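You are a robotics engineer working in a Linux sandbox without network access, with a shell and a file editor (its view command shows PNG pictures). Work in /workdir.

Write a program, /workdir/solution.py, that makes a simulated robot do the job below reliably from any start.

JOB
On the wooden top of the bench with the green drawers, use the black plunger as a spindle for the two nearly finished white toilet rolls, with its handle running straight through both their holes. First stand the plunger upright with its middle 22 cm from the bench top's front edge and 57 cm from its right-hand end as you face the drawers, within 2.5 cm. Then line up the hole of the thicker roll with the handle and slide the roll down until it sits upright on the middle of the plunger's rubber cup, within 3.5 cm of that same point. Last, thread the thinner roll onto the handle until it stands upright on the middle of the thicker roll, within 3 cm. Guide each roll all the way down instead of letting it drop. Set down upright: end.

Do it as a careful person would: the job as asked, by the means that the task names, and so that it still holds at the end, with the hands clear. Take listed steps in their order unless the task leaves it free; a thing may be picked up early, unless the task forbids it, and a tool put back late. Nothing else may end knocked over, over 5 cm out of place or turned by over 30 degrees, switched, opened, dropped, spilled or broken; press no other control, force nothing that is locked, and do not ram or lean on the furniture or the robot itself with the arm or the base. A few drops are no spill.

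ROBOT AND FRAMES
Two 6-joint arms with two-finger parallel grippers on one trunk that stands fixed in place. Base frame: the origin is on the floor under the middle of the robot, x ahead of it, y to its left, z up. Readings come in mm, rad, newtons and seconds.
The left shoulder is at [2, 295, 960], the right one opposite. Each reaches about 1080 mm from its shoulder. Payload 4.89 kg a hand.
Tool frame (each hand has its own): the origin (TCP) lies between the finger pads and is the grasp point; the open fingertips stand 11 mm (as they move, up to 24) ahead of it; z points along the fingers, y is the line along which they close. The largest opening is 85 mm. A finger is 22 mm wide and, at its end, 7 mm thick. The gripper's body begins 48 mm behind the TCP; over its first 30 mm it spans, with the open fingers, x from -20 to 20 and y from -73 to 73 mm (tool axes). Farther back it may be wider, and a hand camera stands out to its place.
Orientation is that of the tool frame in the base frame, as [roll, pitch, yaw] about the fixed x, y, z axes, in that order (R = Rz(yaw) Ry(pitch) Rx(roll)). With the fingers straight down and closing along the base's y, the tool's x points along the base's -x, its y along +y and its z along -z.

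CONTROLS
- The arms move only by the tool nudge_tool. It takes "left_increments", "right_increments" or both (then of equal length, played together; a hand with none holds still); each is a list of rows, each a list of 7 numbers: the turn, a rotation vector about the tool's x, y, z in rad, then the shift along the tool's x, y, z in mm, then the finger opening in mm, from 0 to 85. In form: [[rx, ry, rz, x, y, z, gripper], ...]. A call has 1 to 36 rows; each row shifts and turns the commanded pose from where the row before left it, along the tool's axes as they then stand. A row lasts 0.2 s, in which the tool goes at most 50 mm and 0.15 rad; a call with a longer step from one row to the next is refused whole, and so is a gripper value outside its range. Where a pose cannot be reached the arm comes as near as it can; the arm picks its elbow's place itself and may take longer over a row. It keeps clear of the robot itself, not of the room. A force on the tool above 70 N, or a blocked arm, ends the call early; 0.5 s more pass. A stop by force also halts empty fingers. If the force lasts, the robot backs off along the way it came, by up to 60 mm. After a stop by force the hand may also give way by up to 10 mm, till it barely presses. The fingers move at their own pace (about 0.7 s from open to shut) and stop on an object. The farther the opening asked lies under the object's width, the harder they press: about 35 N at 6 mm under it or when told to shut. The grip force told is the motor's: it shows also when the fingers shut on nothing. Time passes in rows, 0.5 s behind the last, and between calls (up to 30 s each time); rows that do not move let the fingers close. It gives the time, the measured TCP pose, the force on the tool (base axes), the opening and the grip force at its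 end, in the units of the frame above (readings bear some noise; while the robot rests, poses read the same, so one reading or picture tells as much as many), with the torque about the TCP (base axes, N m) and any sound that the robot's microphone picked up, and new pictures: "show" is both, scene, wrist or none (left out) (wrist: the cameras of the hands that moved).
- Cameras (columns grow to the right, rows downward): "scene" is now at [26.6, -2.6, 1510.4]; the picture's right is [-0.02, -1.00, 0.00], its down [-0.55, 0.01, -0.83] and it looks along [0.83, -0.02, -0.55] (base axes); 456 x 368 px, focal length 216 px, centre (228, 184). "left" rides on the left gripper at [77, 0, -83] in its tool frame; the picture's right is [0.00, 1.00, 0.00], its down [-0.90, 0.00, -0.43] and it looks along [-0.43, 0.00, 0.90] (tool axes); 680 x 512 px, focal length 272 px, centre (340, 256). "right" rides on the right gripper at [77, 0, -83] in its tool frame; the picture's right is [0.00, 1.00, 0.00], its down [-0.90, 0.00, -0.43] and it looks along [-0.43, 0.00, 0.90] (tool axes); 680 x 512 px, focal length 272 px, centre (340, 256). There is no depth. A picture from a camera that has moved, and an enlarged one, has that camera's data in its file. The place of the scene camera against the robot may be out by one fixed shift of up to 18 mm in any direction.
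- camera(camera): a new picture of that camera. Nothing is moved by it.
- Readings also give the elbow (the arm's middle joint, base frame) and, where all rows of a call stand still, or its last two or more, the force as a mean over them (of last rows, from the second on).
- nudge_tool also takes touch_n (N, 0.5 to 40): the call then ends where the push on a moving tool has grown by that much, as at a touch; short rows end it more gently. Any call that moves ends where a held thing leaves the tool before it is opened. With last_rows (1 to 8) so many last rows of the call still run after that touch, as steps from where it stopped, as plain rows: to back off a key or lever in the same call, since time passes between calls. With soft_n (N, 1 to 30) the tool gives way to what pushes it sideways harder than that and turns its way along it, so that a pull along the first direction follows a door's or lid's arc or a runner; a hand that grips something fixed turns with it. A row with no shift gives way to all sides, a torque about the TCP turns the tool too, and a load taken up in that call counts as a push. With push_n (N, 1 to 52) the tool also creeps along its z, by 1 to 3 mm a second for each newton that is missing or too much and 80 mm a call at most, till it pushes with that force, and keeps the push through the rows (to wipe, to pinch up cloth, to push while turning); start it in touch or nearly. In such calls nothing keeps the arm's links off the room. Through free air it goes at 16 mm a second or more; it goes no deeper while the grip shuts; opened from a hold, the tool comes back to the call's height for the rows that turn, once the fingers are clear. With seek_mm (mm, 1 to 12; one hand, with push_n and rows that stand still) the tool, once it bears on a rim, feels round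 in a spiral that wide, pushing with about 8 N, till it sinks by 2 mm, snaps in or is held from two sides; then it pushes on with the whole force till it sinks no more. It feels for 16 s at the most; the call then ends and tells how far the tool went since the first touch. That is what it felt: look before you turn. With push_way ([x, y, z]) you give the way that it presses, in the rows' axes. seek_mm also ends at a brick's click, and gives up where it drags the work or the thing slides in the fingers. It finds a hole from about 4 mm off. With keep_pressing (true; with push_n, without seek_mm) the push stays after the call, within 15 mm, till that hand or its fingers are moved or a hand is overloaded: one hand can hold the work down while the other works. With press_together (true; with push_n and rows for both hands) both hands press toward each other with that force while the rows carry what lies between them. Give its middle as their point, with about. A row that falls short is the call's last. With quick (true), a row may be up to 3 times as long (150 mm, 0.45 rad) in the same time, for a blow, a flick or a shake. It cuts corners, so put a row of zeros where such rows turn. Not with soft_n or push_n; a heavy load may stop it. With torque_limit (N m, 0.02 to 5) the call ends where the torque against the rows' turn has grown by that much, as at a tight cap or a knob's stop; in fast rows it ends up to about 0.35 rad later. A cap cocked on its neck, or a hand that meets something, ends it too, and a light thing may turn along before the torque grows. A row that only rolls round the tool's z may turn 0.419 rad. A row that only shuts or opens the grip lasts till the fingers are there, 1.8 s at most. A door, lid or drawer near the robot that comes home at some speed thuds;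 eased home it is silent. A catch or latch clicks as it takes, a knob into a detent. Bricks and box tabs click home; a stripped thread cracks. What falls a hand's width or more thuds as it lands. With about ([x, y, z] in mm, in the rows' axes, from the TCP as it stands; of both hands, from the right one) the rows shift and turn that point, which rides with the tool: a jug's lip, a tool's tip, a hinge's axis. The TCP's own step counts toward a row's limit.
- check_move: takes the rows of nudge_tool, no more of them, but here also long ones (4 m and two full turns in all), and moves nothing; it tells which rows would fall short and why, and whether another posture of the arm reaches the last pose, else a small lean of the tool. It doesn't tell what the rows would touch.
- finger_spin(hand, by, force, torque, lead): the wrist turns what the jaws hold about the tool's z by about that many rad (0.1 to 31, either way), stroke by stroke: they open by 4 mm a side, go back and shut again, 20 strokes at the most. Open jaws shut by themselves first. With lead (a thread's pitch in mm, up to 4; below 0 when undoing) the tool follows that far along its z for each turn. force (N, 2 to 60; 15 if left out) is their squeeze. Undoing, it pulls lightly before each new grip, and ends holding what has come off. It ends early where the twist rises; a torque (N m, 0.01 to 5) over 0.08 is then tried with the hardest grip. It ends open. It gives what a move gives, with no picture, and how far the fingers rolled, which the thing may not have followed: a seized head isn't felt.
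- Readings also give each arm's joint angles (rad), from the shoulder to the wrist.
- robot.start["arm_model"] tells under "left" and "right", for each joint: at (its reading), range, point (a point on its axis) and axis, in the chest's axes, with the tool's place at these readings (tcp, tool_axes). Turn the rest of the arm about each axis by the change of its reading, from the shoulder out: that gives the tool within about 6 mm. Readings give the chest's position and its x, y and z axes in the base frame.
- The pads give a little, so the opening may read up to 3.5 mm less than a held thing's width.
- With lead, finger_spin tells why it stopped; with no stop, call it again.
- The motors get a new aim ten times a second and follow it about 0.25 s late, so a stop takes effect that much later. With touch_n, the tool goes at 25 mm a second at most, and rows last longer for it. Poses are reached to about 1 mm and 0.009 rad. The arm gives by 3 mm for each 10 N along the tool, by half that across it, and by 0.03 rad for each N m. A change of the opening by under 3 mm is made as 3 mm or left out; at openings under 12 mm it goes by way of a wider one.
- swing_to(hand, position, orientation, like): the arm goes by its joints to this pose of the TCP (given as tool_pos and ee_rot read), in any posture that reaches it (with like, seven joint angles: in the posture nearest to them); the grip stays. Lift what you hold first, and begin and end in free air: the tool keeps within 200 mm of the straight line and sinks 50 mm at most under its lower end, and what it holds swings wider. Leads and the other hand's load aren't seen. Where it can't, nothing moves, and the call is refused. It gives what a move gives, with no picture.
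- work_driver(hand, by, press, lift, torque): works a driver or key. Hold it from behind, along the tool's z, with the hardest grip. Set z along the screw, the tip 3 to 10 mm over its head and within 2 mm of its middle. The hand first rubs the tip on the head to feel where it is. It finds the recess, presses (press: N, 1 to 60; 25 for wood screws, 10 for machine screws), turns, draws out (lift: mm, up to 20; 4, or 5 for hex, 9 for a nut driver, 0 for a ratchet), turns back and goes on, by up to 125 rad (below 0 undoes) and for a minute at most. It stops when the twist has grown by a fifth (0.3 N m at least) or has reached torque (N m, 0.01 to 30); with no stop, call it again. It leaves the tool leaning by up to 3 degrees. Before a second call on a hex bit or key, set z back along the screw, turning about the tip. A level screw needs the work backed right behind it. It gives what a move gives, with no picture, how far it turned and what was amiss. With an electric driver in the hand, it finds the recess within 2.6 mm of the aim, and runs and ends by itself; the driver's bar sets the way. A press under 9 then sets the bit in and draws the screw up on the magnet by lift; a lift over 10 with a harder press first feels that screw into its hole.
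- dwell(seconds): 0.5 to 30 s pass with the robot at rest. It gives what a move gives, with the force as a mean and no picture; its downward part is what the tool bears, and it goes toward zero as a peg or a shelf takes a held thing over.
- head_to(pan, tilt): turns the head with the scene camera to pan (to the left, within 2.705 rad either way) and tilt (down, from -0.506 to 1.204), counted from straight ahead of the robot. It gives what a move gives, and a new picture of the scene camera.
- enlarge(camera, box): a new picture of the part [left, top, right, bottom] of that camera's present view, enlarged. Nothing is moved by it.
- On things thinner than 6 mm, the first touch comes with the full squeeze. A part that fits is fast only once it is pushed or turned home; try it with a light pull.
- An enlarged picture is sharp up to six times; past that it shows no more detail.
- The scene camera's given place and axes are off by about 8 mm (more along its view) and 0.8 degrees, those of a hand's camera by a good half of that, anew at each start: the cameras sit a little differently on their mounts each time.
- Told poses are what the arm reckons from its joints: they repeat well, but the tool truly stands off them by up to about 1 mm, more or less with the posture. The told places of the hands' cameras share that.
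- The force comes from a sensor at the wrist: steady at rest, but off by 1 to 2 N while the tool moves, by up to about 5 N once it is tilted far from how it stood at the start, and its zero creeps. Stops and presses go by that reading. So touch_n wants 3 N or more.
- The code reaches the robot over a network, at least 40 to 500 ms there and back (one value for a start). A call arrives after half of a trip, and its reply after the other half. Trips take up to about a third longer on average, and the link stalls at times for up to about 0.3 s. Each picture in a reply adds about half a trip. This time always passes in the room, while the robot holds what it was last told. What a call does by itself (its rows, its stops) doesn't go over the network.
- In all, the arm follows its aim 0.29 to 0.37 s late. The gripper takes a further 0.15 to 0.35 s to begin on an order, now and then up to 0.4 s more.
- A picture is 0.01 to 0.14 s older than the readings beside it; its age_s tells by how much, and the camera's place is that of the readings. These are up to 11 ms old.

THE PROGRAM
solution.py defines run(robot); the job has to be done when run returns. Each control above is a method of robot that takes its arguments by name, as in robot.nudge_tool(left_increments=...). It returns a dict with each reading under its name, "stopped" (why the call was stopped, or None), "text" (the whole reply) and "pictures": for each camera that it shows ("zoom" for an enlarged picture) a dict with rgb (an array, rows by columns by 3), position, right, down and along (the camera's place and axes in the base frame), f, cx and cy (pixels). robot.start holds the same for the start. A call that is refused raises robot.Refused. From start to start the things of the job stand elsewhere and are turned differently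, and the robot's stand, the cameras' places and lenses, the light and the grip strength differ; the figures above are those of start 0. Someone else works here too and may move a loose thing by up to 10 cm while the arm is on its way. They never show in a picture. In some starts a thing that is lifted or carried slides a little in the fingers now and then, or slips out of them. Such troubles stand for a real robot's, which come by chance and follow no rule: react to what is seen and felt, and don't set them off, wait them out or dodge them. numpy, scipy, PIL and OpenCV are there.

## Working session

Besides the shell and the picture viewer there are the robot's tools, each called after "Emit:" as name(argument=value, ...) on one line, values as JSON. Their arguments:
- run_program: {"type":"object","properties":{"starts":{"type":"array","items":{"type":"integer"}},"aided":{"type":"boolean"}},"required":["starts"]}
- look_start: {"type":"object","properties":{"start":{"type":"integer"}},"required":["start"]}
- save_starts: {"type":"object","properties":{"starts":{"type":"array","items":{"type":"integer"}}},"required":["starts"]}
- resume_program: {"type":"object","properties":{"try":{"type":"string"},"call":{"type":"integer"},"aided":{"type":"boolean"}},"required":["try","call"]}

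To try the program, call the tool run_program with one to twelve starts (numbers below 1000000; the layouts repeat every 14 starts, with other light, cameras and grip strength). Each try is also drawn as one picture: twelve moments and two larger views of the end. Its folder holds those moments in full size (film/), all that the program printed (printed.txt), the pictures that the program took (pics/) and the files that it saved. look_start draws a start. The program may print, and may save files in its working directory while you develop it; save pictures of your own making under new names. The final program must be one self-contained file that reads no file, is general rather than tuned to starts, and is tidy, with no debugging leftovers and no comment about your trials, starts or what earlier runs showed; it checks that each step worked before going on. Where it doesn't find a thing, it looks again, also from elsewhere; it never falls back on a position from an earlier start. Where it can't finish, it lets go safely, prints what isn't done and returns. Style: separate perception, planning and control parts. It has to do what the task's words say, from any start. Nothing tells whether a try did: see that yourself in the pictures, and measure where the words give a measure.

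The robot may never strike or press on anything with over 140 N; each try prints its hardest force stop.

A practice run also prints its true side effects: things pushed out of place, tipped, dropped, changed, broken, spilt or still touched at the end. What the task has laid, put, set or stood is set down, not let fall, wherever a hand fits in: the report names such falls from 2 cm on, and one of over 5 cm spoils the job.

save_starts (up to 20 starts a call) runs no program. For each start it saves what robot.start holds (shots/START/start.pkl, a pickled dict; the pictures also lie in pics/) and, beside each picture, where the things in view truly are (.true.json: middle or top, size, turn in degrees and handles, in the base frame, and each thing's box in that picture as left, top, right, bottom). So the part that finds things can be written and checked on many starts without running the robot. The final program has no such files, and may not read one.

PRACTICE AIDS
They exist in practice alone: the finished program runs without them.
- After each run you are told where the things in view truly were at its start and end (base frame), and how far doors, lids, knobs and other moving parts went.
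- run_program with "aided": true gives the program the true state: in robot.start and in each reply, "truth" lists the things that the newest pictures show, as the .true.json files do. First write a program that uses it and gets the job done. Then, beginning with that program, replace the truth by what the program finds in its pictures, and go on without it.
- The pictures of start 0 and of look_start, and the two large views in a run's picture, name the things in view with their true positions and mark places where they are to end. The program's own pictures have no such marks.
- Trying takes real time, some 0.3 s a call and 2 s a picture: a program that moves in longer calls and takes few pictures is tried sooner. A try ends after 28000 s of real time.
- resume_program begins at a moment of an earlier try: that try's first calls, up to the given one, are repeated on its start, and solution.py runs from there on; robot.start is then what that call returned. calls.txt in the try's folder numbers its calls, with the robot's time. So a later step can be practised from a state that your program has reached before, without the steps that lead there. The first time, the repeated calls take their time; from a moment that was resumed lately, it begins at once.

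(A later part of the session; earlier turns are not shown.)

Emit:
run_program(starts=[108,17,19,7,109], aided=true)

```text
start 108: the program ran to its end; ended at 351 s after 176 calls; force stops 0; side effects: none; picture: runs/020_start108/film.png
truly, at the start (base frame, mm): plunger middle [730.0, 290.0, 1075.0], turned 180.0 degrees; care bench top [869.0, 700.0, 860.0], turned -90.0 degrees; toilet roll middle [634.0, -250.0, 909.0], turned -90.0 degrees; roll end middle [680.0, 50.0, 910.0], turned 180.0 degrees
truly, at the end (base frame, mm): plunger middle [797.0, 96.0, 1075.0], turned 170.0 degrees; care bench top [869.0, 700.0, 860.0], turned -90.0 degrees; toilet roll middle [799.0, 97.0, 1025.0], turned -71.0 degrees; roll end middle [799.0, 95.0, 1124.0], turned -179.0 degrees
truly, parts that move: sanitiser box start button slides from 0 (shut) to 3 (open) mm: -0 at the start, -0 to -0 on the way, -0 at the end; face steamer switch slides from 0 (shut) to 16 (open) mm: 0 at the start, 0 to 0 on the way, 0 at the end; sanitiser box lid turns from 0 (shut) to 105 (open) degrees: -0 at the start, -0 to -0 on the way, -0 at the end; water alarm cover turns from 0 (shut) to 110 (open) degrees: -0 at the start, -0 to -0 on the way, -0 at the end; water alarm test button slides from 0 (shut) to 3 (open) mm: -0 at the start, -0 to -0 on the way, -0 at the end; curling wand switch slides from 0 (shut) to 26 (open) mm: 0 at the start, 0 to 0 on the way, 0 at the end; battery tester test button slides from 0 (shut) to 3 (open) mm: -0 at the start, -0 to -0 on the way, -0 at the end; gifts drawer slides from 0 (shut) to 350 (open) mm: 0 at the start, 0 to 0 on the way, 0 at the end
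[35s #17] Standing the plunger on its spot.
[112s #54] Threading the thicker roll.
[127s #61] Setback: the thicker roll is no longer where it was.
[166s #77] Threading the thicker roll.
[260s #127] Threading the thinner roll.
[350s #176] Done: the plunger stands 4 mm from its spot, with both rolls on it.

start 17: the program ran to its end; ended at 310 s after 147 calls; force stops 0; side effects: none; picture: runs/020_start17/film.png
truly, at the start (base frame, mm): plunger middle [718.0, 286.0, 1075.0], turned -2.0 degrees; care bench top [869.0, 600.0, 860.0], turned -90.0 degrees; toilet roll middle [691.0, -190.0, 909.0], turned -107.0 degrees; roll end middle [668.0, -68.0, 910.0], turned -131.0 degrees; battery middle [760.0, 390.0, 885.0], turned 180.0 degrees
truly, at the end (base frame, mm): plunger middle [800.0, -2.0, 1075.0], turned -24.0 degrees; care bench top [869.0, 600.0, 860.0], turned -90.0 degrees; toilet roll middle [799.0, -1.0, 1025.0], turned -114.0 degrees; roll end middle [801.0, -1.0, 1124.0], turned -130.0 degrees
truly, parts that move: sanitiser box start button slides from 0 (shut) to 3 (open) mm: -0 at the start, -0 to -0 on the way, -0 at the end; face steamer switch slides from 0 (shut) to 16 (open) mm: 0 at the start, 0 to 0 on the way, 0 at the end; curling wand switch slides from 0 (shut) to 26 (open) mm: 0 at the start, 0 to 0 on the way, 0 at the end; sanitiser box lid turns from 0 (shut) to 105 (open) degrees: -0 at the start, -0 to -0 on the way, -0 at the end; water alarm cover turns from 0 (shut) to 110 (open) degrees: -0 at the start, -0 to -0 on the way, -0 at the end; water alarm test button slides from 0 (shut) to 3 (open) mm: -0 at the start, -0 to -0 on the way, -0 at the end; battery tester test button slides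 from 0 (shut) to 3 (open) mm: -0 at the start, -0 to -0 on the way, -0 at the end; battery tester cover turns from 0 (shut) to 110 (open) degrees: -0 at the start, -0 to -0 on the way, -0 at the end
[39s #18] Standing the plunger on its spot.
[123s #54] Threading the thicker roll.
[218s #101] Threading the thinner roll.
[310s #147] Done: the plunger stands 1 mm from its spot, with both rolls on it.

start 19: the program ran to its end; ended at 374 s after 191 calls; force stops 0; side effects: none; picture: runs/020_start19/film.png
truly, at the start (base frame, mm): plunger middle [718.0, 287.0, 1075.0], turned -91.0 degrees; care bench top [869.0, 650.0, 860.0], turned -90.0 degrees; toilet roll middle [852.0, -282.0, 909.0], turned 93.0 degrees; roll end middle [680.0, 0.0, 910.0], turned -180.0 degrees
truly, at the end (base frame, mm): plunger middle [801.0, 46.0, 1075.0], turned -110.0 degrees; care bench top [869.0, 650.0, 860.0], turned -90.0 degrees; toilet roll middle [800.0, 46.0, 1025.0], turned 105.0 degrees; roll end middle [801.0, 44.0, 1124.0], turned -166.0 degrees
truly, parts that move: sanitiser box start button slides from 0 (shut) to 3 (open) mm: -0 at the start, -0 to -0 on the way, -0 at the end; face steamer switch slides from 0 (shut) to 16 (open) mm: 0 at the start, 0 to 0 on the way, 0 at the end; curling wand switch slides from 0 (shut) to 26 (open) mm: 0 at the start, 0 to 0 on the way, 0 at the end; sanitiser box lid turns from 0 (shut) to 105 (open) degrees: -0 at the start, -0 to -0 on the way, -0 at the end; water alarm cover turns from 0 (shut) to 110 (open) degrees: -0 at the start, -0 to -0 on the way, -0 at the end; water alarm test button slides from 0 (shut) to 3 (open) mm: -0 at the start, -0 to -0 on the way, -0 at the end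; battery tester test button slides from 0 (shut) to 3 (open) mm: -0 at the start, -0 to -0 on the way, -0 at the end; battery tester cover turns from 0 (shut) to 110 (open) degrees: -0 at the start, -0 to -0 on the way, -0 at the end
[36s #18] Standing the plunger on its spot.
[116s #54] Standing the thicker roll on a free spot.
[192s #93] Threading the thicker roll.
[285s #145] Threading the thinner roll.
[374s #191] Done: the plunger stands 3 mm from its spot, with both rolls on it.

start 7: the program ran to its end; ended at 282 s after 150 calls; force stops 0; side effects: none; picture: runs/020_start7/film.png
truly, at the start (base frame, mm): plunger middle [730.0, 240.0, 1075.0], turned 180.0 degrees; care bench top [869.0, 650.0, 860.0], turned -90.0 degrees; toilet roll middle [672.0, -338.0, 909.0], turned 96.0 degrees; roll end middle [680.0, 0.0, 910.0], turned 180.0 degrees
truly, at the end (base frame, mm): plunger middle [800.0, 50.0, 1075.0], turned 165.0 degrees; care bench top [869.0, 650.0, 860.0], turned -90.0 degrees; toilet roll middle [799.0, 50.0, 1025.0], turned 127.0 degrees; roll end middle [801.0, 51.0, 1124.0], turned -163.0 degrees
truly, parts that move: sanitiser box start button slides from 0 (shut) to 3 (open) mm: -0 at the start, -0 to -0 on the way, -0 at the end; face steamer switch slides from 0 (shut) to 16 (open) mm: 0 at the start, 0 to 0 on the way, 0 at the end; sanitiser box lid turns from 0 (shut) to 105 (open) degrees: -0 at the start, -0 to -0 on the way, -0 at the end; water alarm cover turns from 0 (shut) to 110 (open) degrees: -0 at the start, -0 to -0 on the way, -0 at the end; water alarm test button slides from 0 (shut) to 3 (open) mm: -0 at the start, -0 to -0 on the way, -0 at the end; curling wand switch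 slides from 0 (shut) to 26 (open) mm: 0 at the start, 0 to 0 on the way, 0 at the end; battery tester test button slides from 0 (shut) to 3 (open) mm: -0 at the start, -0 to -0 on the way, -0 at the end; gifts drawer slides from 0 (shut) to 350 (open) mm: 0 at the start, 0 to 0 on the way, 0 at the end
[34s #18] Standing the plunger on its spot.
[108s #53] Threading the thicker roll.
[201s #107] Threading the thinner roll.
[282s #150] Done: the plunger stands 3 mm from its spot, with both rolls on it.

start 109: the program ran to its end; ended at 323 s after 169 calls; force stops 0; side effects: none; picture: runs/020_start109/film.png
truly, at the start (base frame, mm): plunger middle [782.0, 171.0, 1075.0], turned -68.0 degrees; care bench top [919.0, 600.0, 860.0], turned -90.0 degrees; toilet roll middle [721.0, -214.0, 909.0], turned -110.0 degrees; roll end middle [730.0, -50.0, 910.0], turned -180.0 degrees
truly, at the end (base frame, mm): plunger middle [851.0, 0.0, 1075.0], turned -68.0 degrees; care bench top [919.0, 600.0, 860.0], turned -90.0 degrees; toilet roll middle [848.0, 0.0, 1025.0], turned -114.0 degrees; roll end middle [850.0, 2.0, 1124.0], turned 179.0 degrees
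truly, parts that move: sanitiser box start button slides from 0 (shut) to 3 (open) mm: -0 at the start, -0 to -0 on the way, -0 at the end; face steamer switch slides from 0 (shut) to 16 (open) mm: 0 at the start, 0 to 0 on the way, 0 at the end; sanitiser box lid turns from 0 (shut) to 105 (open) degrees: -0 at the start, -0 to -0 on the way, -0 at the end; water alarm cover turns from 0 (shut) to 110 (open) degrees: -0 at the start, -0 to -0 on the way, -0 at the end; water alarm test button slides from 0 (shut) to 3 (open) mm: -0 at the start, -0 to -0 on the way, -0 at the end; curling wand switch slides from 0 (shut) to 26 (open) mm: 0 at the start, 0 to 0 on the way, 0 at the end; battery tester test button slides from 0 (shut) to 3 (open) mm: -0 at the start, -0 to -0 on the way, -0 at the end; gifts drawer slides from 0 (shut) to 350 (open) mm: 0 at the start, 0 to 0 on the way, 0 at the end
[35s #18] Standing the plunger on its spot.
[107s #53] Threading the thicker roll.
[122s #60] Setback: the thicker roll is no longer where it was.
[160s #77] Threading the thicker roll.
[244s #126] Threading the thinner roll.
[323s #169] Done: the plunger stands 4 mm from its spot, with both rolls on it.
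```

```bash
cd /workdir/dev; ls -la; cat build.sh; wc -l p*.py
```

```text
total 288
drwxr-xr-x 2 agent agent  4096 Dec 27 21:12 .
drwxr-xr-x 8 agent agent  4096 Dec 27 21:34 ..
-rw-r--r-- 1 agent agent  3037 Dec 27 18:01 ba.pkl
-rw-r--r-- 1 agent agent  2657 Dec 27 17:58 ba.py
-rw-r--r-- 1 agent agent  2124 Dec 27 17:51 base0.py
-rwxr-xr-x 1 agent agent   390 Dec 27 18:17 build.sh
-rw-r--r-- 1 agent agent  1853 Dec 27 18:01 chk.py
-rw-r--r-- 1 agent agent  1443 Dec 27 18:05 col.py
-rw-r--r-- 1 agent agent   691 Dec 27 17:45 e1.py
-rw-r--r-- 1 agent agent  2540 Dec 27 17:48 e2.py
-rw-r--r-- 1 agent agent   828 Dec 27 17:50 e3.py
-rw-r--r-- 1 agent agent  3049 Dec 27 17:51 e4.py
-rw-r--r-- 1 agent agent  1152 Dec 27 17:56 e5.py
-rw-r--r-- 1 agent agent  1344 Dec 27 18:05 gm.pkl
-rw-r--r-- 1 agent agent  3620 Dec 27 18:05 gm.py
-rw-r--r-- 1 agent agent  2708 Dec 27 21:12 harness.py
-rw-r--r-- 1 agent agent   760 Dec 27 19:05 load.py
-rw-r--r-- 1 agent agent   657 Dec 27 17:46 mont.py
-rw-r--r-- 1 agent agent  7999 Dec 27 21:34 p1_geometry.py
-rw-r--r-- 1 agent agent 25620 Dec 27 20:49 p2_perception.py
-rw-r--r-- 1 agent agent 19522 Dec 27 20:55 p3_planning.py
-rw-r--r-- 1 agent agent  5742 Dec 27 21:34 p4_control.py
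-rw-r--r-- 1 agent agent 20733 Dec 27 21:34 p5_job.py
-rw-r--r-- 1 agent agent  1660 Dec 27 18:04 prof.py
-rw-r--r-- 1 agent agent  1916 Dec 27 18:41 rec.py
-rw-r--r-- 1 agent agent  2624 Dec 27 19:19 reg.py
-rw-r--r-- 1 agent agent   350 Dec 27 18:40 show.py
-rw-r--r-- 1 agent agent   302 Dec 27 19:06 sub.py
-rw-r--r-- 1 agent agent   755 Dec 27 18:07 t1.py
-rw-r--r-- 1 agent agent   544 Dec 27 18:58 t10.py
-rw-r--r-- 1 agent agent   902 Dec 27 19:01 t11.py
-rw-r--r-- 1 agent agent   952 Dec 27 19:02 t12.py
-rw-r--r-- 1 agent agent   933 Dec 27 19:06 t13.py
-rw-r--r-- 1 agent agent   706 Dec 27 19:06 t14.py
-rw-r--r-- 1 agent agent  1792 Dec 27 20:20 t15.py
-rw-r--r-- 1 agent agent   818 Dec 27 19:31 t16.py
-rw-r--r-- 1 agent agent  1124 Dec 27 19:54 t17.py
-rw-r--r-- 1 agent agent   489 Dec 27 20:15 t18.py
-rw-r--r-- 1 agent agent   795 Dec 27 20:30 t19.py
-rw-r--r-- 1 agent agent   825 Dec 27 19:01 t2.py
-rw-r--r-- 1 agent agent  1126 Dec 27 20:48 t20.py
-rw-r--r-- 1 agent agent   678 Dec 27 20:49 t21.py
-rw-r--r-- 1 agent agent  1769 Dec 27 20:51 t22.py
-rw-r--r-- 1 agent agent   741 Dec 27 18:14 t3.py
-rw-r--r-- 1 agent agent  1554 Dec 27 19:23 t4.py
-rw-r--r-- 1 agent agent  1379 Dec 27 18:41 t5.py
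-rw-r--r-- 1 agent agent   630 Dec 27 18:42 t6.py
-rw-r--r-- 1 agent agent   403 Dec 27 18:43 t7.py
-rw-r--r-- 1 agent agent  1197 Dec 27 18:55 t8.py
-rw-r--r-- 1 agent agent   938 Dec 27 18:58 t9.py
-rw-r--r-- 1 agent agent   745 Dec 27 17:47 u.py
-rw-r--r-- 1 agent agent  1045 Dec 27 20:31 x_drop.py
-rw-r--r-- 1 agent agent   976 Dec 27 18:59 x_self.py
#!/bin/bash
# build.sh dev [extra.py] -> solution.py with harness; build.sh final -> clean program
cd /workdir/dev
if [ "$1" = final ]; then cat p1_*.py p2_*.py p3_*.py p4_*.py p5_*.py | grep -v '^ *LOG(' > ../solution.py
else cat p1_*.py p2_*.py p3_*.py p4_*.py p5_*.py harness.py $2 > ../solution.py; fi
python3 -m py_compile ../solution.py && wc -l ../solution.py; rm -rf ../__pycache__
  228 p1_geometry.py
  488 p2_perception.py
  423 p3_planning.py
  140 p4_control.py
  438 p5_job.py
   31 prof.py
 1748 total
```

```bash
cd /workdir/dev; cat p1_geometry.py p2_perception.py
```

```text
"""Stand the plunger on its spot and thread the thick roll, then the thin one, onto its handle.

The file has five parts: geometry, perception, planning, control and the job itself.
Lengths are in mm and angles in rad unless degrees are named; places are in the base frame.
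"""
import collections
import contextlib
import copy
import functools
import itertools
import math
from dataclasses import dataclass, replace

import cv2
import numpy as np
from scipy import ndimage
from scipy.optimize import least_squares
from scipy.spatial.distance import cdist
from scipy.spatial.transform import Rotation

# ======================================================================================
# Geometry: the job's measures, the things and the hand
# ======================================================================================

UP = np.array([0.0, 0.0, 1.0])

GOAL_FROM_FRONT = 220.0
GOAL_FROM_END = 570.0
BENCH_HEIGHT = 860.0
BENCH_DEPTH = 560.0


def unit(vector):
    return vector / np.linalg.norm(vector, axis=-1, keepdims=True)


def turn(rotation_vector):
    return Rotation.from_rotvec(rotation_vector).as_matrix()


def turn_between(axes, other_axes):
    """The rotation vector, in the first axes, that leads to the other axes."""
    return Rotation.from_matrix(axes.T @ other_axes).as_rotvec()


def bearing(degrees):
    return np.array([math.cos(math.radians(degrees)), math.sin(math.radians(degrees)), 0.0])


def level_distance(point, other):
    return math.hypot(point[0] - other[0], point[1] - other[1])


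def tool_axes(forward, dip, up=UP):
    """Tool axes with the fingers `dip` degrees under `forward`, and the camera under them."""
    along = forward * math.cos(math.radians(dip)) - up * math.sin(math.radians(dip))
    across = np.cross(up, forward)
    return np.column_stack([np.cross(across, along), across, along])


@dataclass(frozen=True, eq=False)
class Pose:
    """A place and axes of a tool."""
    position: np.ndarray
    axes: np.ndarray

    def shifted(self, shift):
        return Pose(self.position + shift, self.axes)

    def backed(self, distance):
        return self.shifted(-distance * self.axes[:, 2])

    def towards(self, other, share):
        return Pose(self.position + share * (other.position - self.position),
                    self.axes @ turn(share * turn_between(self.axes, other.axes)))

    def steps_to(self, other, length, angle):
        return max(1, math.ceil(np.linalg.norm(other.position - self.position) / length),
                   math.ceil(np.linalg.norm(turn_between(self.axes, other.axes)) / angle))


@dataclass(frozen=True)
class Shape:
    """A round thing: its outline as (radius, height) from foot to top, and how to grip it."""
    name: str
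    profile: tuple
    bore: float
    grip_opening: float = 0.0
    roughness: float = 0.0

    @property
    def height(self):
        return self.profile[-1][1]

    @property
    def radius(self):
        return self.profile[0][0]

    def radius_at(self, height):
        radii, heights = zip(*self.profile)
        return np.interp(height, heights, radii)

    def balls(self):
        """Rows of (x, y, z, radius) that together fill the shape."""
        heights = np.linspace(8, self.height - 8, int(self.height / 14) + 1)
        balls = []
        for height, radius in zip(heights, self.radius_at(heights)):
            ball = min(radius, 14.0)
            count = 1 if ball == radius else int(radius / 3.5)
            for degrees in np.linspace(0, 360, count, endpoint=False):
                centre = (radius - ball) * bearing(degrees) + np.clip(height, ball, self.height - ball) * UP
                balls.append((*centre, ball))
        return np.array(balls)


CUP_HEIGHT = 116.0
PLUNGER_WEIGHT = 4.4
PLUNGER = Shape("plunger",
                ((67, 0), (66, 13), (60.5, 30), (52, 50), (41.5, 70), (33.5, 80), (23, 90),
                 (21.7, CUP_HEIGHT), (11.2, CUP_HEIGHT + 0.1), (11.2, 418), (7, 427), (0.5, 430)),
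                bore=0.0, grip_opening=8.0)
THICK_ROLL = Shape("thicker roll", ((30, 0), (30, 98)), bore=20.5, grip_opening=46.0, roughness=2.5)
THIN_ROLL = Shape("thinner roll", ((21.5, 0), (21.5, 100)), bore=20.0, grip_opening=32.0)
JUG = Shape("jug", ((35, 0), (45.5, 130)), bore=43.0)
SEAT_HEIGHT = {THICK_ROLL: CUP_HEIGHT, THIN_ROLL: CUP_HEIGHT + THICK_ROLL.height}


@dataclass(frozen=True, eq=False)
class Thing:
    """A shape at a place: the middle of its foot and the direction of its axis."""
    shape: Shape
    foot: np.ndarray
    axis: np.ndarray

    def at(self, height):
        return self.foot + height * self.axis

    @property
    def middle(self):
        return self.at(self.shape.height / 2)

    @property
    def lean(self):
        """Degrees from upright."""
        return math.degrees(math.acos(min(1.0, abs(self.axis[2]))))

    @property
    def is_lying(self):
        return self.lean > 45

    def shifted(self, shift):
        return Thing(self.shape, self.foot + shift, self.axis)

    def reversed(self):
        return Thing(self.shape, self.at(self.shape.height), -self.axis)

    def relative_to(self, pose):
        return Thing(self.shape, (self.foot - pose.position) @ pose.axes, self.axis @ pose.axes)

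    def centred(self):
        """A thing in the tool frame, as the closing fingers line it up."""
        return Thing(self.shape, self.foot * (1, 0, 1), unit(self.axis * (1, 0, 1)))

    def carried_by(self, pose):
        return Thing(self.shape, pose.position + pose.axes @ self.foot, pose.axes @ self.axis)

    def balls(self):
        across = unit(np.cross(self.axis, np.eye(3)[np.argmin(np.abs(self.axis))]))
        axes = np.column_stack([across, np.cross(self.axis, across), self.axis])
        return placed(self.shape.balls, Pose(self.foot, axes))

    def distance(self, points):
        """How far the points lie outside the thing."""
        offsets = points - self.foot
        along = offsets @ self.axis
        out = np.linalg.norm(offsets - along[..., None] * self.axis, axis=-1)
        heights = np.linspace(0, self.shape.height, int(self.shape.height / 6))
        beside = out[..., None] - self.shape.radius_at(heights)
        return np.hypot(np.maximum(beside, 0), along[..., None] - heights).min(axis=-1)


def balls_of(things):
    return np.vstack([np.empty((0, 4)), *(thing.balls() for thing in things)])


def is_on_handle(roll, plunger):
    return level_distance(roll.middle, plunger.foot) < 20 and roll.foot[2] > plunger.foot[2] + 60


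@dataclass(frozen=True, eq=False)
class Bench:
    """The bench top: its front right corner, and the turn of its depth from the robot's x."""
    corner: np.ndarray
    yaw: float

    @property
    def axes(self):
        return turn(self.yaw * UP)

    def point(self, from_front, from_end, height=0.0):
        local = np.stack(np.broadcast_arrays(from_front, from_end, height), axis=-1)
        return self.corner + local @ self.axes.T

    def local(self, points):
        return (points - self.corner) @ self.axes

    @property
    def goal(self):
        return self.point(GOAL_FROM_FRONT, GOAL_FROM_END)


def hand_balls(opening):
    """Rows of (x, y, z, radius) in the tool frame that together fill the hand."""
    half = opening / 2
    ahead = 13 * (1 - (opening / 85) ** 2)
    side = [(x, half + 4.5, z + ahead, 7.5) for x in (-5, 5) for z in (4, -7, -18)]
    side += [(0, half + 13, -25 + ahead, 12), (0, half + 21, -39 + ahead, 14),
             (0, 40 + half / 2, -57, 15), (0, 47, -76, 16), (0, half + 2, -38 + ahead, 16),
             (0, 12 + half / 3, -56, 18), (0, 22, -78, 24), (-39, 12, -100, 21)]
    middle = [(0, 0, -69, 23), (0, 0, -105, 40), (0, 0, -135, 41), (0, 0, -170, 43),
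              (0, 0, -205, 45), (52, 0, -110, 14), (83, 0, -102, 24)]
    side = np.array(side, float)
    return np.vstack([side, side * (1, -1, 1, 1), middle])


def placed(balls, pose):
    return np.c_[pose.position + balls[:, :3] @ pose.axes.T, balls[:, 3]]


# ======================================================================================
# Perception: cameras, the bench, the things and the clutter
# ======================================================================================

CAMERA_PLACE = np.array([77.0, 0.0, -82.65])
CAMERA_AXES = np.column_stack([(0, 1, 0), (-0.9026, 0, -0.4305), (-0.4305, 0, 0.9026)])

# Straight edges of one half of the open gripper as its camera sees them (tool frame).
GRIPPER_EDGES = np.array([
    (10.07, 44.70, 8.88, 9.92, 50.10, 8.92),            # finger tip
    (-10.62, 42.55, -26.11, -10.62, 42.54, 3.89),       # far edge of the pad
    (-2.85, 42.54, 10.82, 7.80, 42.54, 10.64),          # front edge of the pad
    (6.97, 63.35, -31.86, 7.05, 68.07, -33.61),         # finger's foot
    (12.24, 73.51, -41.81, 12.09, 73.18, -45.70),       # outer link
    (10.32, 9.35, -48.47, 10.24, 12.89, -48.44),        # palm
    (10.14, 1.44, -50.12, 10.09, 5.28, -49.06),         # palm's notch
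    (10.98, 15.20, -50.66, 15.52, 14.57, -55.77),       # palm's side
]).reshape(-1, 2, 3)

# Edge matches: below the first a fit is rejected, above the second it is beyond doubt.
LEAST_MATCH = 0.37
SURE_MATCH = 0.48


def sample(image, pixels):
    """The image's values at (column, row) pairs of any shape."""
    flat = pixels.reshape(-1, 2).astype(np.float32)
    padded = np.resize(flat, (max(1, math.ceil(len(flat) / 1024)), 1024, 2))
    values = cv2.remap(image, padded, None, cv2.INTER_LINEAR, borderMode=cv2.BORDER_REPLICATE)
    return values.reshape((-1,) + image.shape[2:])[:len(flat)].reshape(
        pixels.shape[:-1] + image.shape[2:])


def ramp(value, none, full):
    return np.clip((value - none) / (full - none), 0, 1).astype(np.float32)


class View:
    """A picture with its camera's true place."""

    def __init__(self, picture, mount_error):
        told = np.column_stack([picture[name] for name in ("right", "down", "along")])
        told = Rotation.from_matrix(told).as_matrix()
        self.position = np.asarray(picture["position"], float) + told @ mount_error[:3]
        self.axes = told @ turn(mount_error[3:])
        self.focal = float(picture["f"])
        self.centre = np.array([picture["cx"], picture["cy"]]) - 0.5
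        self.colour = np.log(np.asarray(picture["rgb"], np.float32) + 8)
        self.size = np.array(self.colour.shape[1::-1])
        smooth = cv2.GaussianBlur(self.colour, (0, 0), 1.0)
        self.brightness = smooth.mean(axis=2)
        self.yellowness = smooth[..., 0] - smooth[..., 2]
        self.greenness = smooth[..., 1] - (smooth[..., 0] + smooth[..., 2]) / 2
        self._sight = np.full(self.colour.shape[:2], 1e5, np.float32)
        self._edges = {}
        self._masks = {}

    def blocked_by(self, balls):
        """The same view, in which what lies behind these balls counts as hidden."""
        columns, rows = np.meshgrid(*(np.arange(1.5, size, 4) for size in self.size))
        plane = (np.dstack([columns, rows]) - self.centre) / self.focal
        rays = unit(np.dstack([plane, np.ones_like(rows)])) @ self.axes.T
        sight = np.full(rows.shape, 1e5, np.float32)
        for *centre, radius in balls:
            offset = centre - self.position
            if np.linalg.norm(offset) > radius + 12:
                along = rays @ offset
                hit = (along > 0) & (offset @ offset - along ** 2 < radius ** 2)
                sight[hit] = np.minimum(sight, along - radius - 10)[hit]
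        view = copy.copy(self)
        view._sight = np.minimum(
            self._sight, cv2.resize(sight, tuple(self.size), interpolation=cv2.INTER_NEAREST))
        return view

    def project(self, points):
        """The points' pixels, and whether the camera can see them."""
        local = (points - self.position) @ self.axes
        pixels = self.centre + self.focal * local[..., :2] / np.maximum(local[..., 2:], 1.0)
        inside = (local[..., 2] > 20) & ((pixels > 2) & (pixels < self.size - 3)).all(axis=-1)
        return pixels, inside & (np.linalg.norm(local, axis=-1) < sample(self._sight, pixels))

    def edge_strength(self, pixels, normals, blur):
        """From 0 to 1: how clearly an edge with that normal (base frame) runs through a pixel."""
        if blur not in self._edges:
            smooth = cv2.GaussianBlur(self.colour, (0, 0), blur)
            dx, dy = (blur / 8 * cv2.Sobel(smooth, cv2.CV_32F, *order) for order in np.eye(2, dtype=int))
            self._edges[blur] = np.dstack([(a * b).mean(axis=2)
                                           for a, b in ((dx, dx), (dx, dy), (dy, dy))])
        xx, xy, yy = np.moveaxis(sample(self._edges[blur], pixels), -1, 0)
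        nx, ny = np.moveaxis(unit(normals @ self.axes[:, :2] + 1e-9), -1, 0)
        across = np.maximum(xx * nx * nx + 2 * xy * nx * ny + yy * ny * ny, 0)
        edge = np.maximum(np.sqrt(across) - np.sqrt(np.maximum(xx + yy - across, 0)), 0)
        return edge / (edge + 0.04)

    def mask(self, kind, bench):
        """How "wood", "white" or "black" each pixel is, judged against the bench's wood."""
        if not self._masks:
            pixels, seen = self.project(bench.point(*np.mgrid[5:300:6, 5:1200:6]))
            channels = (self.brightness, self.yellowness, self.greenness)
            values = [sample(channel, pixels[seen]) for channel in channels]
            if seen.sum() < 40:
                return None
            wooden = np.abs(values[1] - np.percentile(values[1], 75)) < 0.08
            bright, yellow, green = (channel - np.median(value[wooden])
                                     for channel, value in zip(channels, values))
            self._masks = {
                "white": ramp(yellow, -0.07, -0.17) * ramp(bright, -0.9, -0.6),
                "black": ramp(bright, -0.55, -0.9) * ramp(yellow, -0.04, -0.12),
                "wood": ((yellow > -0.085) & (yellow - 3 * green < 0.14) & (np.abs(green) < 0.04)
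                         & (bright > -0.95)).astype(np.float32)}
        return self._masks[kind]


def find_mount_error(picture):
    """How a hand's camera truly sits on its mount, from the outline of the open gripper."""
    grey = cv2.GaussianBlur(np.asarray(picture["rgb"], np.float32).mean(axis=2), (0, 0), 0.7)
    centre = np.array([picture["cx"], picture["cy"]]) - 0.5
    edges = np.vstack([GRIPPER_EDGES, GRIPPER_EDGES[:, ::-1] * (1, -1, 1)])
    shares = np.linspace(0, 1, 7)[:, None]
    points = (edges[:, :1] * (1 - shares) + edges[:, 1:] * shares).reshape(-1, 3)
    ahead = points + np.repeat(edges[:, 1] - edges[:, 0], len(shares), axis=0) / 100

    def project(shift, rotation, where=points):
        local = ((where - CAMERA_PLACE) @ CAMERA_AXES - shift) @ turn(rotation)
        return centre + picture["f"] * local[..., :2] / local[..., 2:]

    error = np.zeros(6)
    along = unit(project(error[:3], error[3:], ahead) - project(error[:3], error[3:]))
    outward = np.c_[along[:, 1], -along[:, 0]]
    shifts = np.mgrid[-11:11.1, -11:11.1, -15:15.1:1.5].reshape(3, -1).T
< truncated lines 361-428 >
...    self.sideways = np.cross(self.axes, self.facing)
        parts = [self._side(low, high, spacing)
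                 for low, high in zip(shape.profile, shape.profile[1:]) if high[1] - low[1] > 5]
        parts.append(self._rim(shape.radius, 0, -1, spacing))
        if shape.bore:
            parts.append(self._rim(*shape.profile[-1], 1, spacing))
        self.outer_count = sum(part[0].shape[1] for part in parts)
        if shape.bore:
            parts += [self._rim(shape.bore, height, end, spacing, bore=True)
                      for height, end in ((0, -1), (shape.height, 1))]
        self.points, self.normals, self.valid = (np.concatenate(part, axis=1) for part in zip(*parts))

    def _outward(self, cosine, sine):
        return cosine[..., None] * self.facing + sine[..., None] * self.sideways

    def _side(self, low, high, spacing):
        count = max(1, round((high[1] - low[1]) / spacing))
        shares = np.tile((np.arange(count) + 0.5) / count, 2)
        radius, height = (a + shares * (b - a) for a, b in zip(low, high))
        slope = (low[0] - high[0]) / (high[1] - low[1])
        cosine = (radius - slope * (self.eye_height - height)) / self.eye_radius
        sine = np.repeat((-1, 1), count) * np.sqrt(np.maximum(1 - cosine ** 2, 0))
        outward = self._outward(np.clip(cosine, -1, 1), sine)
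        points = self.feet + height[:, None] * self.axes + radius[:, None] * outward
        return points, unit(outward + slope * self.axes), np.abs(cosine) < 1

    def _rim(self, radius, height, end, spacing, bore=False):
        angles = np.linspace(0, 2 * math.pi, int(2 * math.pi * radius / spacing), endpoint=False)
        outward = self._outward(np.cos(angles), np.sin(angles))
        points = self.feet + height * self.axes + radius * outward
        normals = unit(np.cross(np.cross(self.axes, outward), points - self.eye) + 1e-9)
        normals *= np.sign((normals * (outward + end * self.axes)).sum(axis=-1, keepdims=True))
        end_on = end * (self.eye_height - height) / self.eye_radius
        side_seen = self.eye_radius * np.cos(angles) > radius
        valid = np.broadcast_to(end_on > 0.15, side_seen.shape) if bore else (end_on > 0) != side_seen
        return points, normals, valid


def edge_match(shape, views, feet, axes, step, covered=False, squash=np.eye(3)):
    """From 0 to 1 for each place: how well the shape's outline lies on edges in the views.

    `covered` leaves out the part of the handle that rolls may hide; `squash` flattens the shape.
    """
    total, count = 0.0, 4.0
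    for view in views:
        outline = Outline(shape, view, feet, axes)
        offsets = outline.points - outline.feet
        pixels, seen = view.project(outline.feet + offsets @ squash)
        seen &= outline.valid
        if covered:
            heights = (offsets * outline.axes).sum(axis=-1)
            seen &= (heights < CUP_HEIGHT) | (heights > SEAT_HEIGHT[THIN_ROLL] + THIN_ROLL.height)
        scale = view.focal / np.linalg.norm(feet.mean(axis=0) - view.position)
        blur = 0.8 * 2 ** int(np.clip(round(math.log2(0.75 * max(step, shape.roughness) * scale)), 0, 3))
        total = total + (view.edge_strength(pixels, outline.normals, blur) * seen).sum(axis=1)
        count = count + seen.sum(axis=1)
    return total / np.maximum(count, np.median(count))


def colour_match(shape, views, bench, feet, axes):
    """For each place: how much more of the shape's colour lies inside its outline than outside."""
    total, count = np.zeros(len(feet)), 10.0
    for view in views:
        mask = view.mask("white" if shape.bore else "black", bench)
        if mask is None:
            continue
        outline = Outline(shape, view, feet, axes, spacing=14.0)
        points, normals, valid = (part[:, :outline.outer_count] for part in
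                                  (outline.points, outline.normals, outline.valid))
        heights = ((points - outline.feet) * outline.axes).sum(axis=-1)
        (outer, seen), (inner, too), (deep, _) = (view.project(points + offset * normals)
                                                  for offset in (6, -5, -15))
        seen &= too & valid & (heights < CUP_HEIGHT)
        inside = (sample(mask, inner) + sample(mask, deep)) / 2
        total += ((inside - 0.8 * sample(mask, outer)) * seen).sum(axis=1)
        count = count + seen.sum(axis=1)
    return total / count


def fit_thing(guess, views, shifts, tilts=(), pivot=None, coarse=3.0, **looks):
    """Move the guess until its outline lies best on the views' edges.

    `shifts` holds (direction, reach in mm) and `tilts` holds (hinge axis, reach in degrees);
    the hinges run through the point of the axis at the height `pivot`.
    Returns the thing and its edge match.
    """
    shape = guess.shape
    pivot = shape.height / 2 if pivot is None else pivot
    lever = max(pivot, shape.height - pivot)
    twists = np.array([np.r_[direction, 0, 0, 0] for direction, _ in shifts]
                      + [np.r_[0, 0, 0, hinge / lever] for hinge, _ in tilts])
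    reaches = np.array([reach for _, reach in shifts]
                       + [math.radians(reach) * lever for _, reach in tilts])

    def places(amounts):
        twist = amounts @ twists
        axes = Rotation.from_rotvec(twist[:, 3:]).apply(guess.axis)
        return guess.at(pivot) + twist[:, :3] - pivot * axes, axes

    def matches(amounts, step):
        chunks = np.array_split(amounts, math.ceil(len(amounts) / 600))
        edges = [edge_match(shape, views, *places(chunk), step, **looks) for chunk in chunks]
        tilting = np.minimum(np.abs(amounts[:, len(shifts):]), 5).sum(axis=1)
        return np.concatenate(edges) - 0.004 * tilting

    def climb(best, step):
        around = np.array(list(itertools.product((0, -step, step), repeat=len(reaches))))
        for _ in range(5):
            grid = np.clip(best + around, -reaches, reaches)
            index = matches(grid, step).argmax()
            best = grid[index]
            if index == 0:
                break
        return best

    def scan(best, index):
        line = np.tile(best, (int(2 * reaches[index]) + 1, 1))
        line[:, index] = np.linspace(-reaches[index], reaches[index], len(line))
        line = np.vstack([best, line])
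        return line[matches(line, 1.0).argmax()]

    grid = np.array(list(itertools.product(
        *(coarse * np.arange(-(reach // coarse), reach // coarse + 1) for reach in reaches))))
    best = climb(climb(grid[matches(grid, coarse).argmax()], coarse / 2), coarse / 4)
    for index in range(len(reaches)):
        best = scan(best, index)
    best = climb(climb(best, 0.7), 0.3)[None]
    feet, axes = places(best)
    return Thing(shape, feet[0], axes[0]), matches(best, 0.3)[0]


def refit_resting(guess, views, covered=False):
    """Refine a thing that stands or lies on something level."""
    shifts = [(direction, 12) for direction in np.eye(3)[:2]]
    return fit_thing(guess, views, shifts, [(UP, 14)] if guess.is_lying else [], covered=covered)


def refit_held(load, tool, gap, views):
    """Refine a load between the fingers: they keep it centred, but it may slide, tip and flatten."""
    shape, guess = load.shape, load.centred().carried_by(tool)
    closing = tool.axes[:, 1]
    forward = np.cross(closing, guess.axis)
    grip_height = (tool.position - guess.foot) @ guess.axis
    flattening = max(0.0, 1 - 1.02 * gap / (2 * shape.radius_at(grip_height)))

    def fit(thing, out, slide, tip, twist, coarse):
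        return fit_thing(thing, views, [(forward, out), (thing.axis, slide), (closing, 2.5)],
                         [(closing, tip), (forward, twist)], (tool.position - thing.foot) @ thing.axis,
                         coarse, squash=np.eye(3) - flattening * np.outer(closing, closing))

    tip = 12 if shape.bore else 6
    near = fit(guess, 15, 30, tip, tip / 8, 3)
    if near[1] > SURE_MATCH:
        return near
    wider = [fit(guess, 30, 60, 3 * tip, tip / 8, 6)]
    if shape is PLUNGER:
        # Once it has slid down to the bench, the cup trails behind and the handle leans any way.
        trailing = Thing(shape, np.r_[tool.position[:2], BENCH_HEIGHT + 5], UP)
        wider.append(fit(trailing, 40, 7, 26, 20, 8))
    far = max(wider, key=lambda option: option[1])
    return far if far[1] > near[1] + 0.03 else near


def colour_of(thing, views, bench):
    return colour_match(thing.shape, views, bench, thing.foot[None], thing.axis[None])[0]


def search_bench(shape, views, bench, others=(), lying=False):
    """Look for the shape all over the near part of the bench. Returns the thing or None."""
    spots = bench.point(*np.mgrid[0:480:7, 0:1300:7]).reshape(-1, 3)
    middles = spots + UP * (shape.radius if lying else 35)
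    coloured, count = np.zeros(len(spots)), 0.5
    for view in views:
        mask = view.mask("white" if shape.bore else "black", bench)
        if mask is not None:
            pixels, seen = view.project(middles)
            coloured, count = coloured + sample(mask, pixels) * seen, count + seen
    likely = coloured / count > 0.4
    if not likely.any():
        return None
    directions = [bearing(degrees) for degrees in range(0, 180, 15)] if lying else [UP]
    axes = np.repeat(directions, likely.sum(), axis=0)
    feet = (np.tile(middles[likely], (len(directions), 1)) - axes * shape.height / 2
            if lying else spots[likely])
    chunks = np.array_split(np.arange(len(feet)), math.ceil(len(feet) / 2000))
    scores = np.concatenate([colour_match(shape, views, bench, feet[chunk], axes[chunk])
                             for chunk in chunks])
    middles = feet + axes * shape.height / 2
    for other in others:
        scores[other.distance(middles) < shape.radius / 2] = 0
    finds = []
    while len(finds) < 4 and scores.max() > 0.2:
        index = scores.argmax()
        scores[np.linalg.norm(middles - middles[index], axis=1) < 30] = 0
        thing, edges = refit_resting(Thing(shape, feet[index], axes[index]), views, covered=True)
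        finds.append((edges, colour_of(thing, views, bench), thing))
    LOG("search", shape=shape.name, lying=lying, finds=[(round(f[0], 2), round(f[1], 2)) for f in finds])
    least_edges, least_colour = (0.22, 0.65) if shape is JUG else (SURE_MATCH, 0.45)
    finds = [find for find in finds if find[0] > least_edges and find[1] > least_colour]
    return max(finds, key=lambda find: find[0] * find[1])[-1] if finds else None


def find_on_handle(shape, views, bench, plunger):
    """The roll on its seat on the handle, or None where the handle is bare there."""
    guess = Thing(shape, plunger.at(SEAT_HEIGHT[shape]), UP)
    white, count = 0.0, 3.0
    for view in views:
        mask = view.mask("white", bench)
        if mask is not None:
            pixels, seen = view.project(guess.at(np.linspace(15, 60, 10)[:, None]))
            white, count = white + sample(mask, pixels)[seen].sum(), count + seen.sum()
    roll, match = fit_thing(guess, views, [(direction, 12) for direction in np.eye(3)])
    LOG("seat", thing=roll, match=match, white=white / count)
    return roll if white / count > 0.55 and match > LEAST_MATCH else None


def find_things(views, bench, thorough=False):
    """The plunger, the rolls and the jug by their shapes, as far as the views show them."""
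    plunger = search_bench(PLUNGER, views, bench)
    things = {} if plunger is None else {PLUNGER: plunger}
    for shape in (THICK_ROLL, THIN_ROLL):
        roll = plunger and find_on_handle(shape, views, bench, plunger)
        roll = roll or search_bench(shape, views, bench, things.values())
        if thorough:
            roll = roll or search_bench(shape, views, bench, things.values(), lying=True)
        if roll:
            things[shape] = roll
    jug = search_bench(JUG, views, bench, things.values())
    return things if jug is None else {**things, JUG: jug}


def with_same_top(roll, before):
    """A lying roll with its axis towards the end that was up: it topples away from where it stood."""
    towards_top = before.axis if before.is_lying else roll.middle - before.middle
    return roll.reversed() if roll.is_lying and roll.axis @ towards_top < 0 else roll


class Clutter:
    """What else is on the bench: all the space through which no view sees bare wood."""
    CELL = 6.0
    CELLS = (90, 230, 60)
    LOW_CELLS = 11

    def __init__(self, views, bench, things):
        self.bench = bench
        levels = self.CELL * np.arange(self.CELLS[2])
        floor = bench.point(*(self.CELL * np.indices(self.CELLS[:2])))
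        solid, shown = np.ones(self.CELLS, bool), np.zeros(self.CELLS[:2], bool)
        for view in views:
            view = view.blocked_by(balls_of(things) + (0, 0, 0, 5))
            shown |= view.project(floor)[1]
            self._carve(solid, view, floor)
        standing = np.logical_and.accumulate(solid, axis=2).sum(axis=2)
        low = solid[..., :self.LOW_CELLS + 1]
        propped_up = np.logical_or.accumulate(low[..., ::-1], axis=2).sum(axis=2) * ~low[..., -1]
        heights = self.CELL * np.maximum(standing, propped_up)
        for thing in things:
            balls = thing.balls()
            beside = cdist(floor[..., :2].reshape(-1, 2), balls[:, :2]) - balls[:, 3]
            beside = beside.min(axis=1).reshape(heights.shape)
            heights[beside < np.where(shown, 12, 60)] = 0
            heights = np.where(beside < 60, ndimage.grey_opening(heights, size=3), heights)
        heights[:3], heights[:, :3] = heights[3], heights[:, 3:4]
        heights = ndimage.grey_opening(heights, size=2)
        # The rim of a clear vessel hardly shows, so tall things count as taller and wider.
        tall = ndimage.grey_dilation(np.where(heights > 78, heights + 25, 0), size=5)
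        self.heights = np.maximum(np.where(heights > 12, heights + 6, 0), tall)
        empty = levels >= self.heights[..., None]
        self._room = self.CELL * (ndimage.distance_transform_edt(empty) - 0.5)

    def _carve(self, solid, view, floor):
        wood = view.mask("wood", self.bench)
        if wood is None:
            return
        wood = cv2.erode(wood, np.ones((3, 3)))
        for index, layer in enumerate(np.moveaxis(solid, 2, 0)):
            points = floor[layer] + index * self.CELL * UP
            pixels, seen = view.project(points)
            rays = points - view.position
            reach = index * self.CELL / np.maximum(-rays[:, 2:], 1e-3)
            beyond = self.bench.local(points + reach * rays)
            on_top = (beyond[:, :2] > -1).all(axis=1) & (beyond[:, 0] < BENCH_DEPTH)
            layer[layer.copy()] = ~(seen & on_top & (sample(wood, pixels) > 0.9))

    def distance(self, points):
        cells = self.bench.local(points) / self.CELL
        inside = np.clip(cells, 0, np.array(self.CELLS) - 1)
        within = ndimage.map_coordinates(self._room, inside.T, order=1)
        return np.hypot(np.maximum(within, 0), self.CELL * np.linalg.norm(cells - inside, axis=1))
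```

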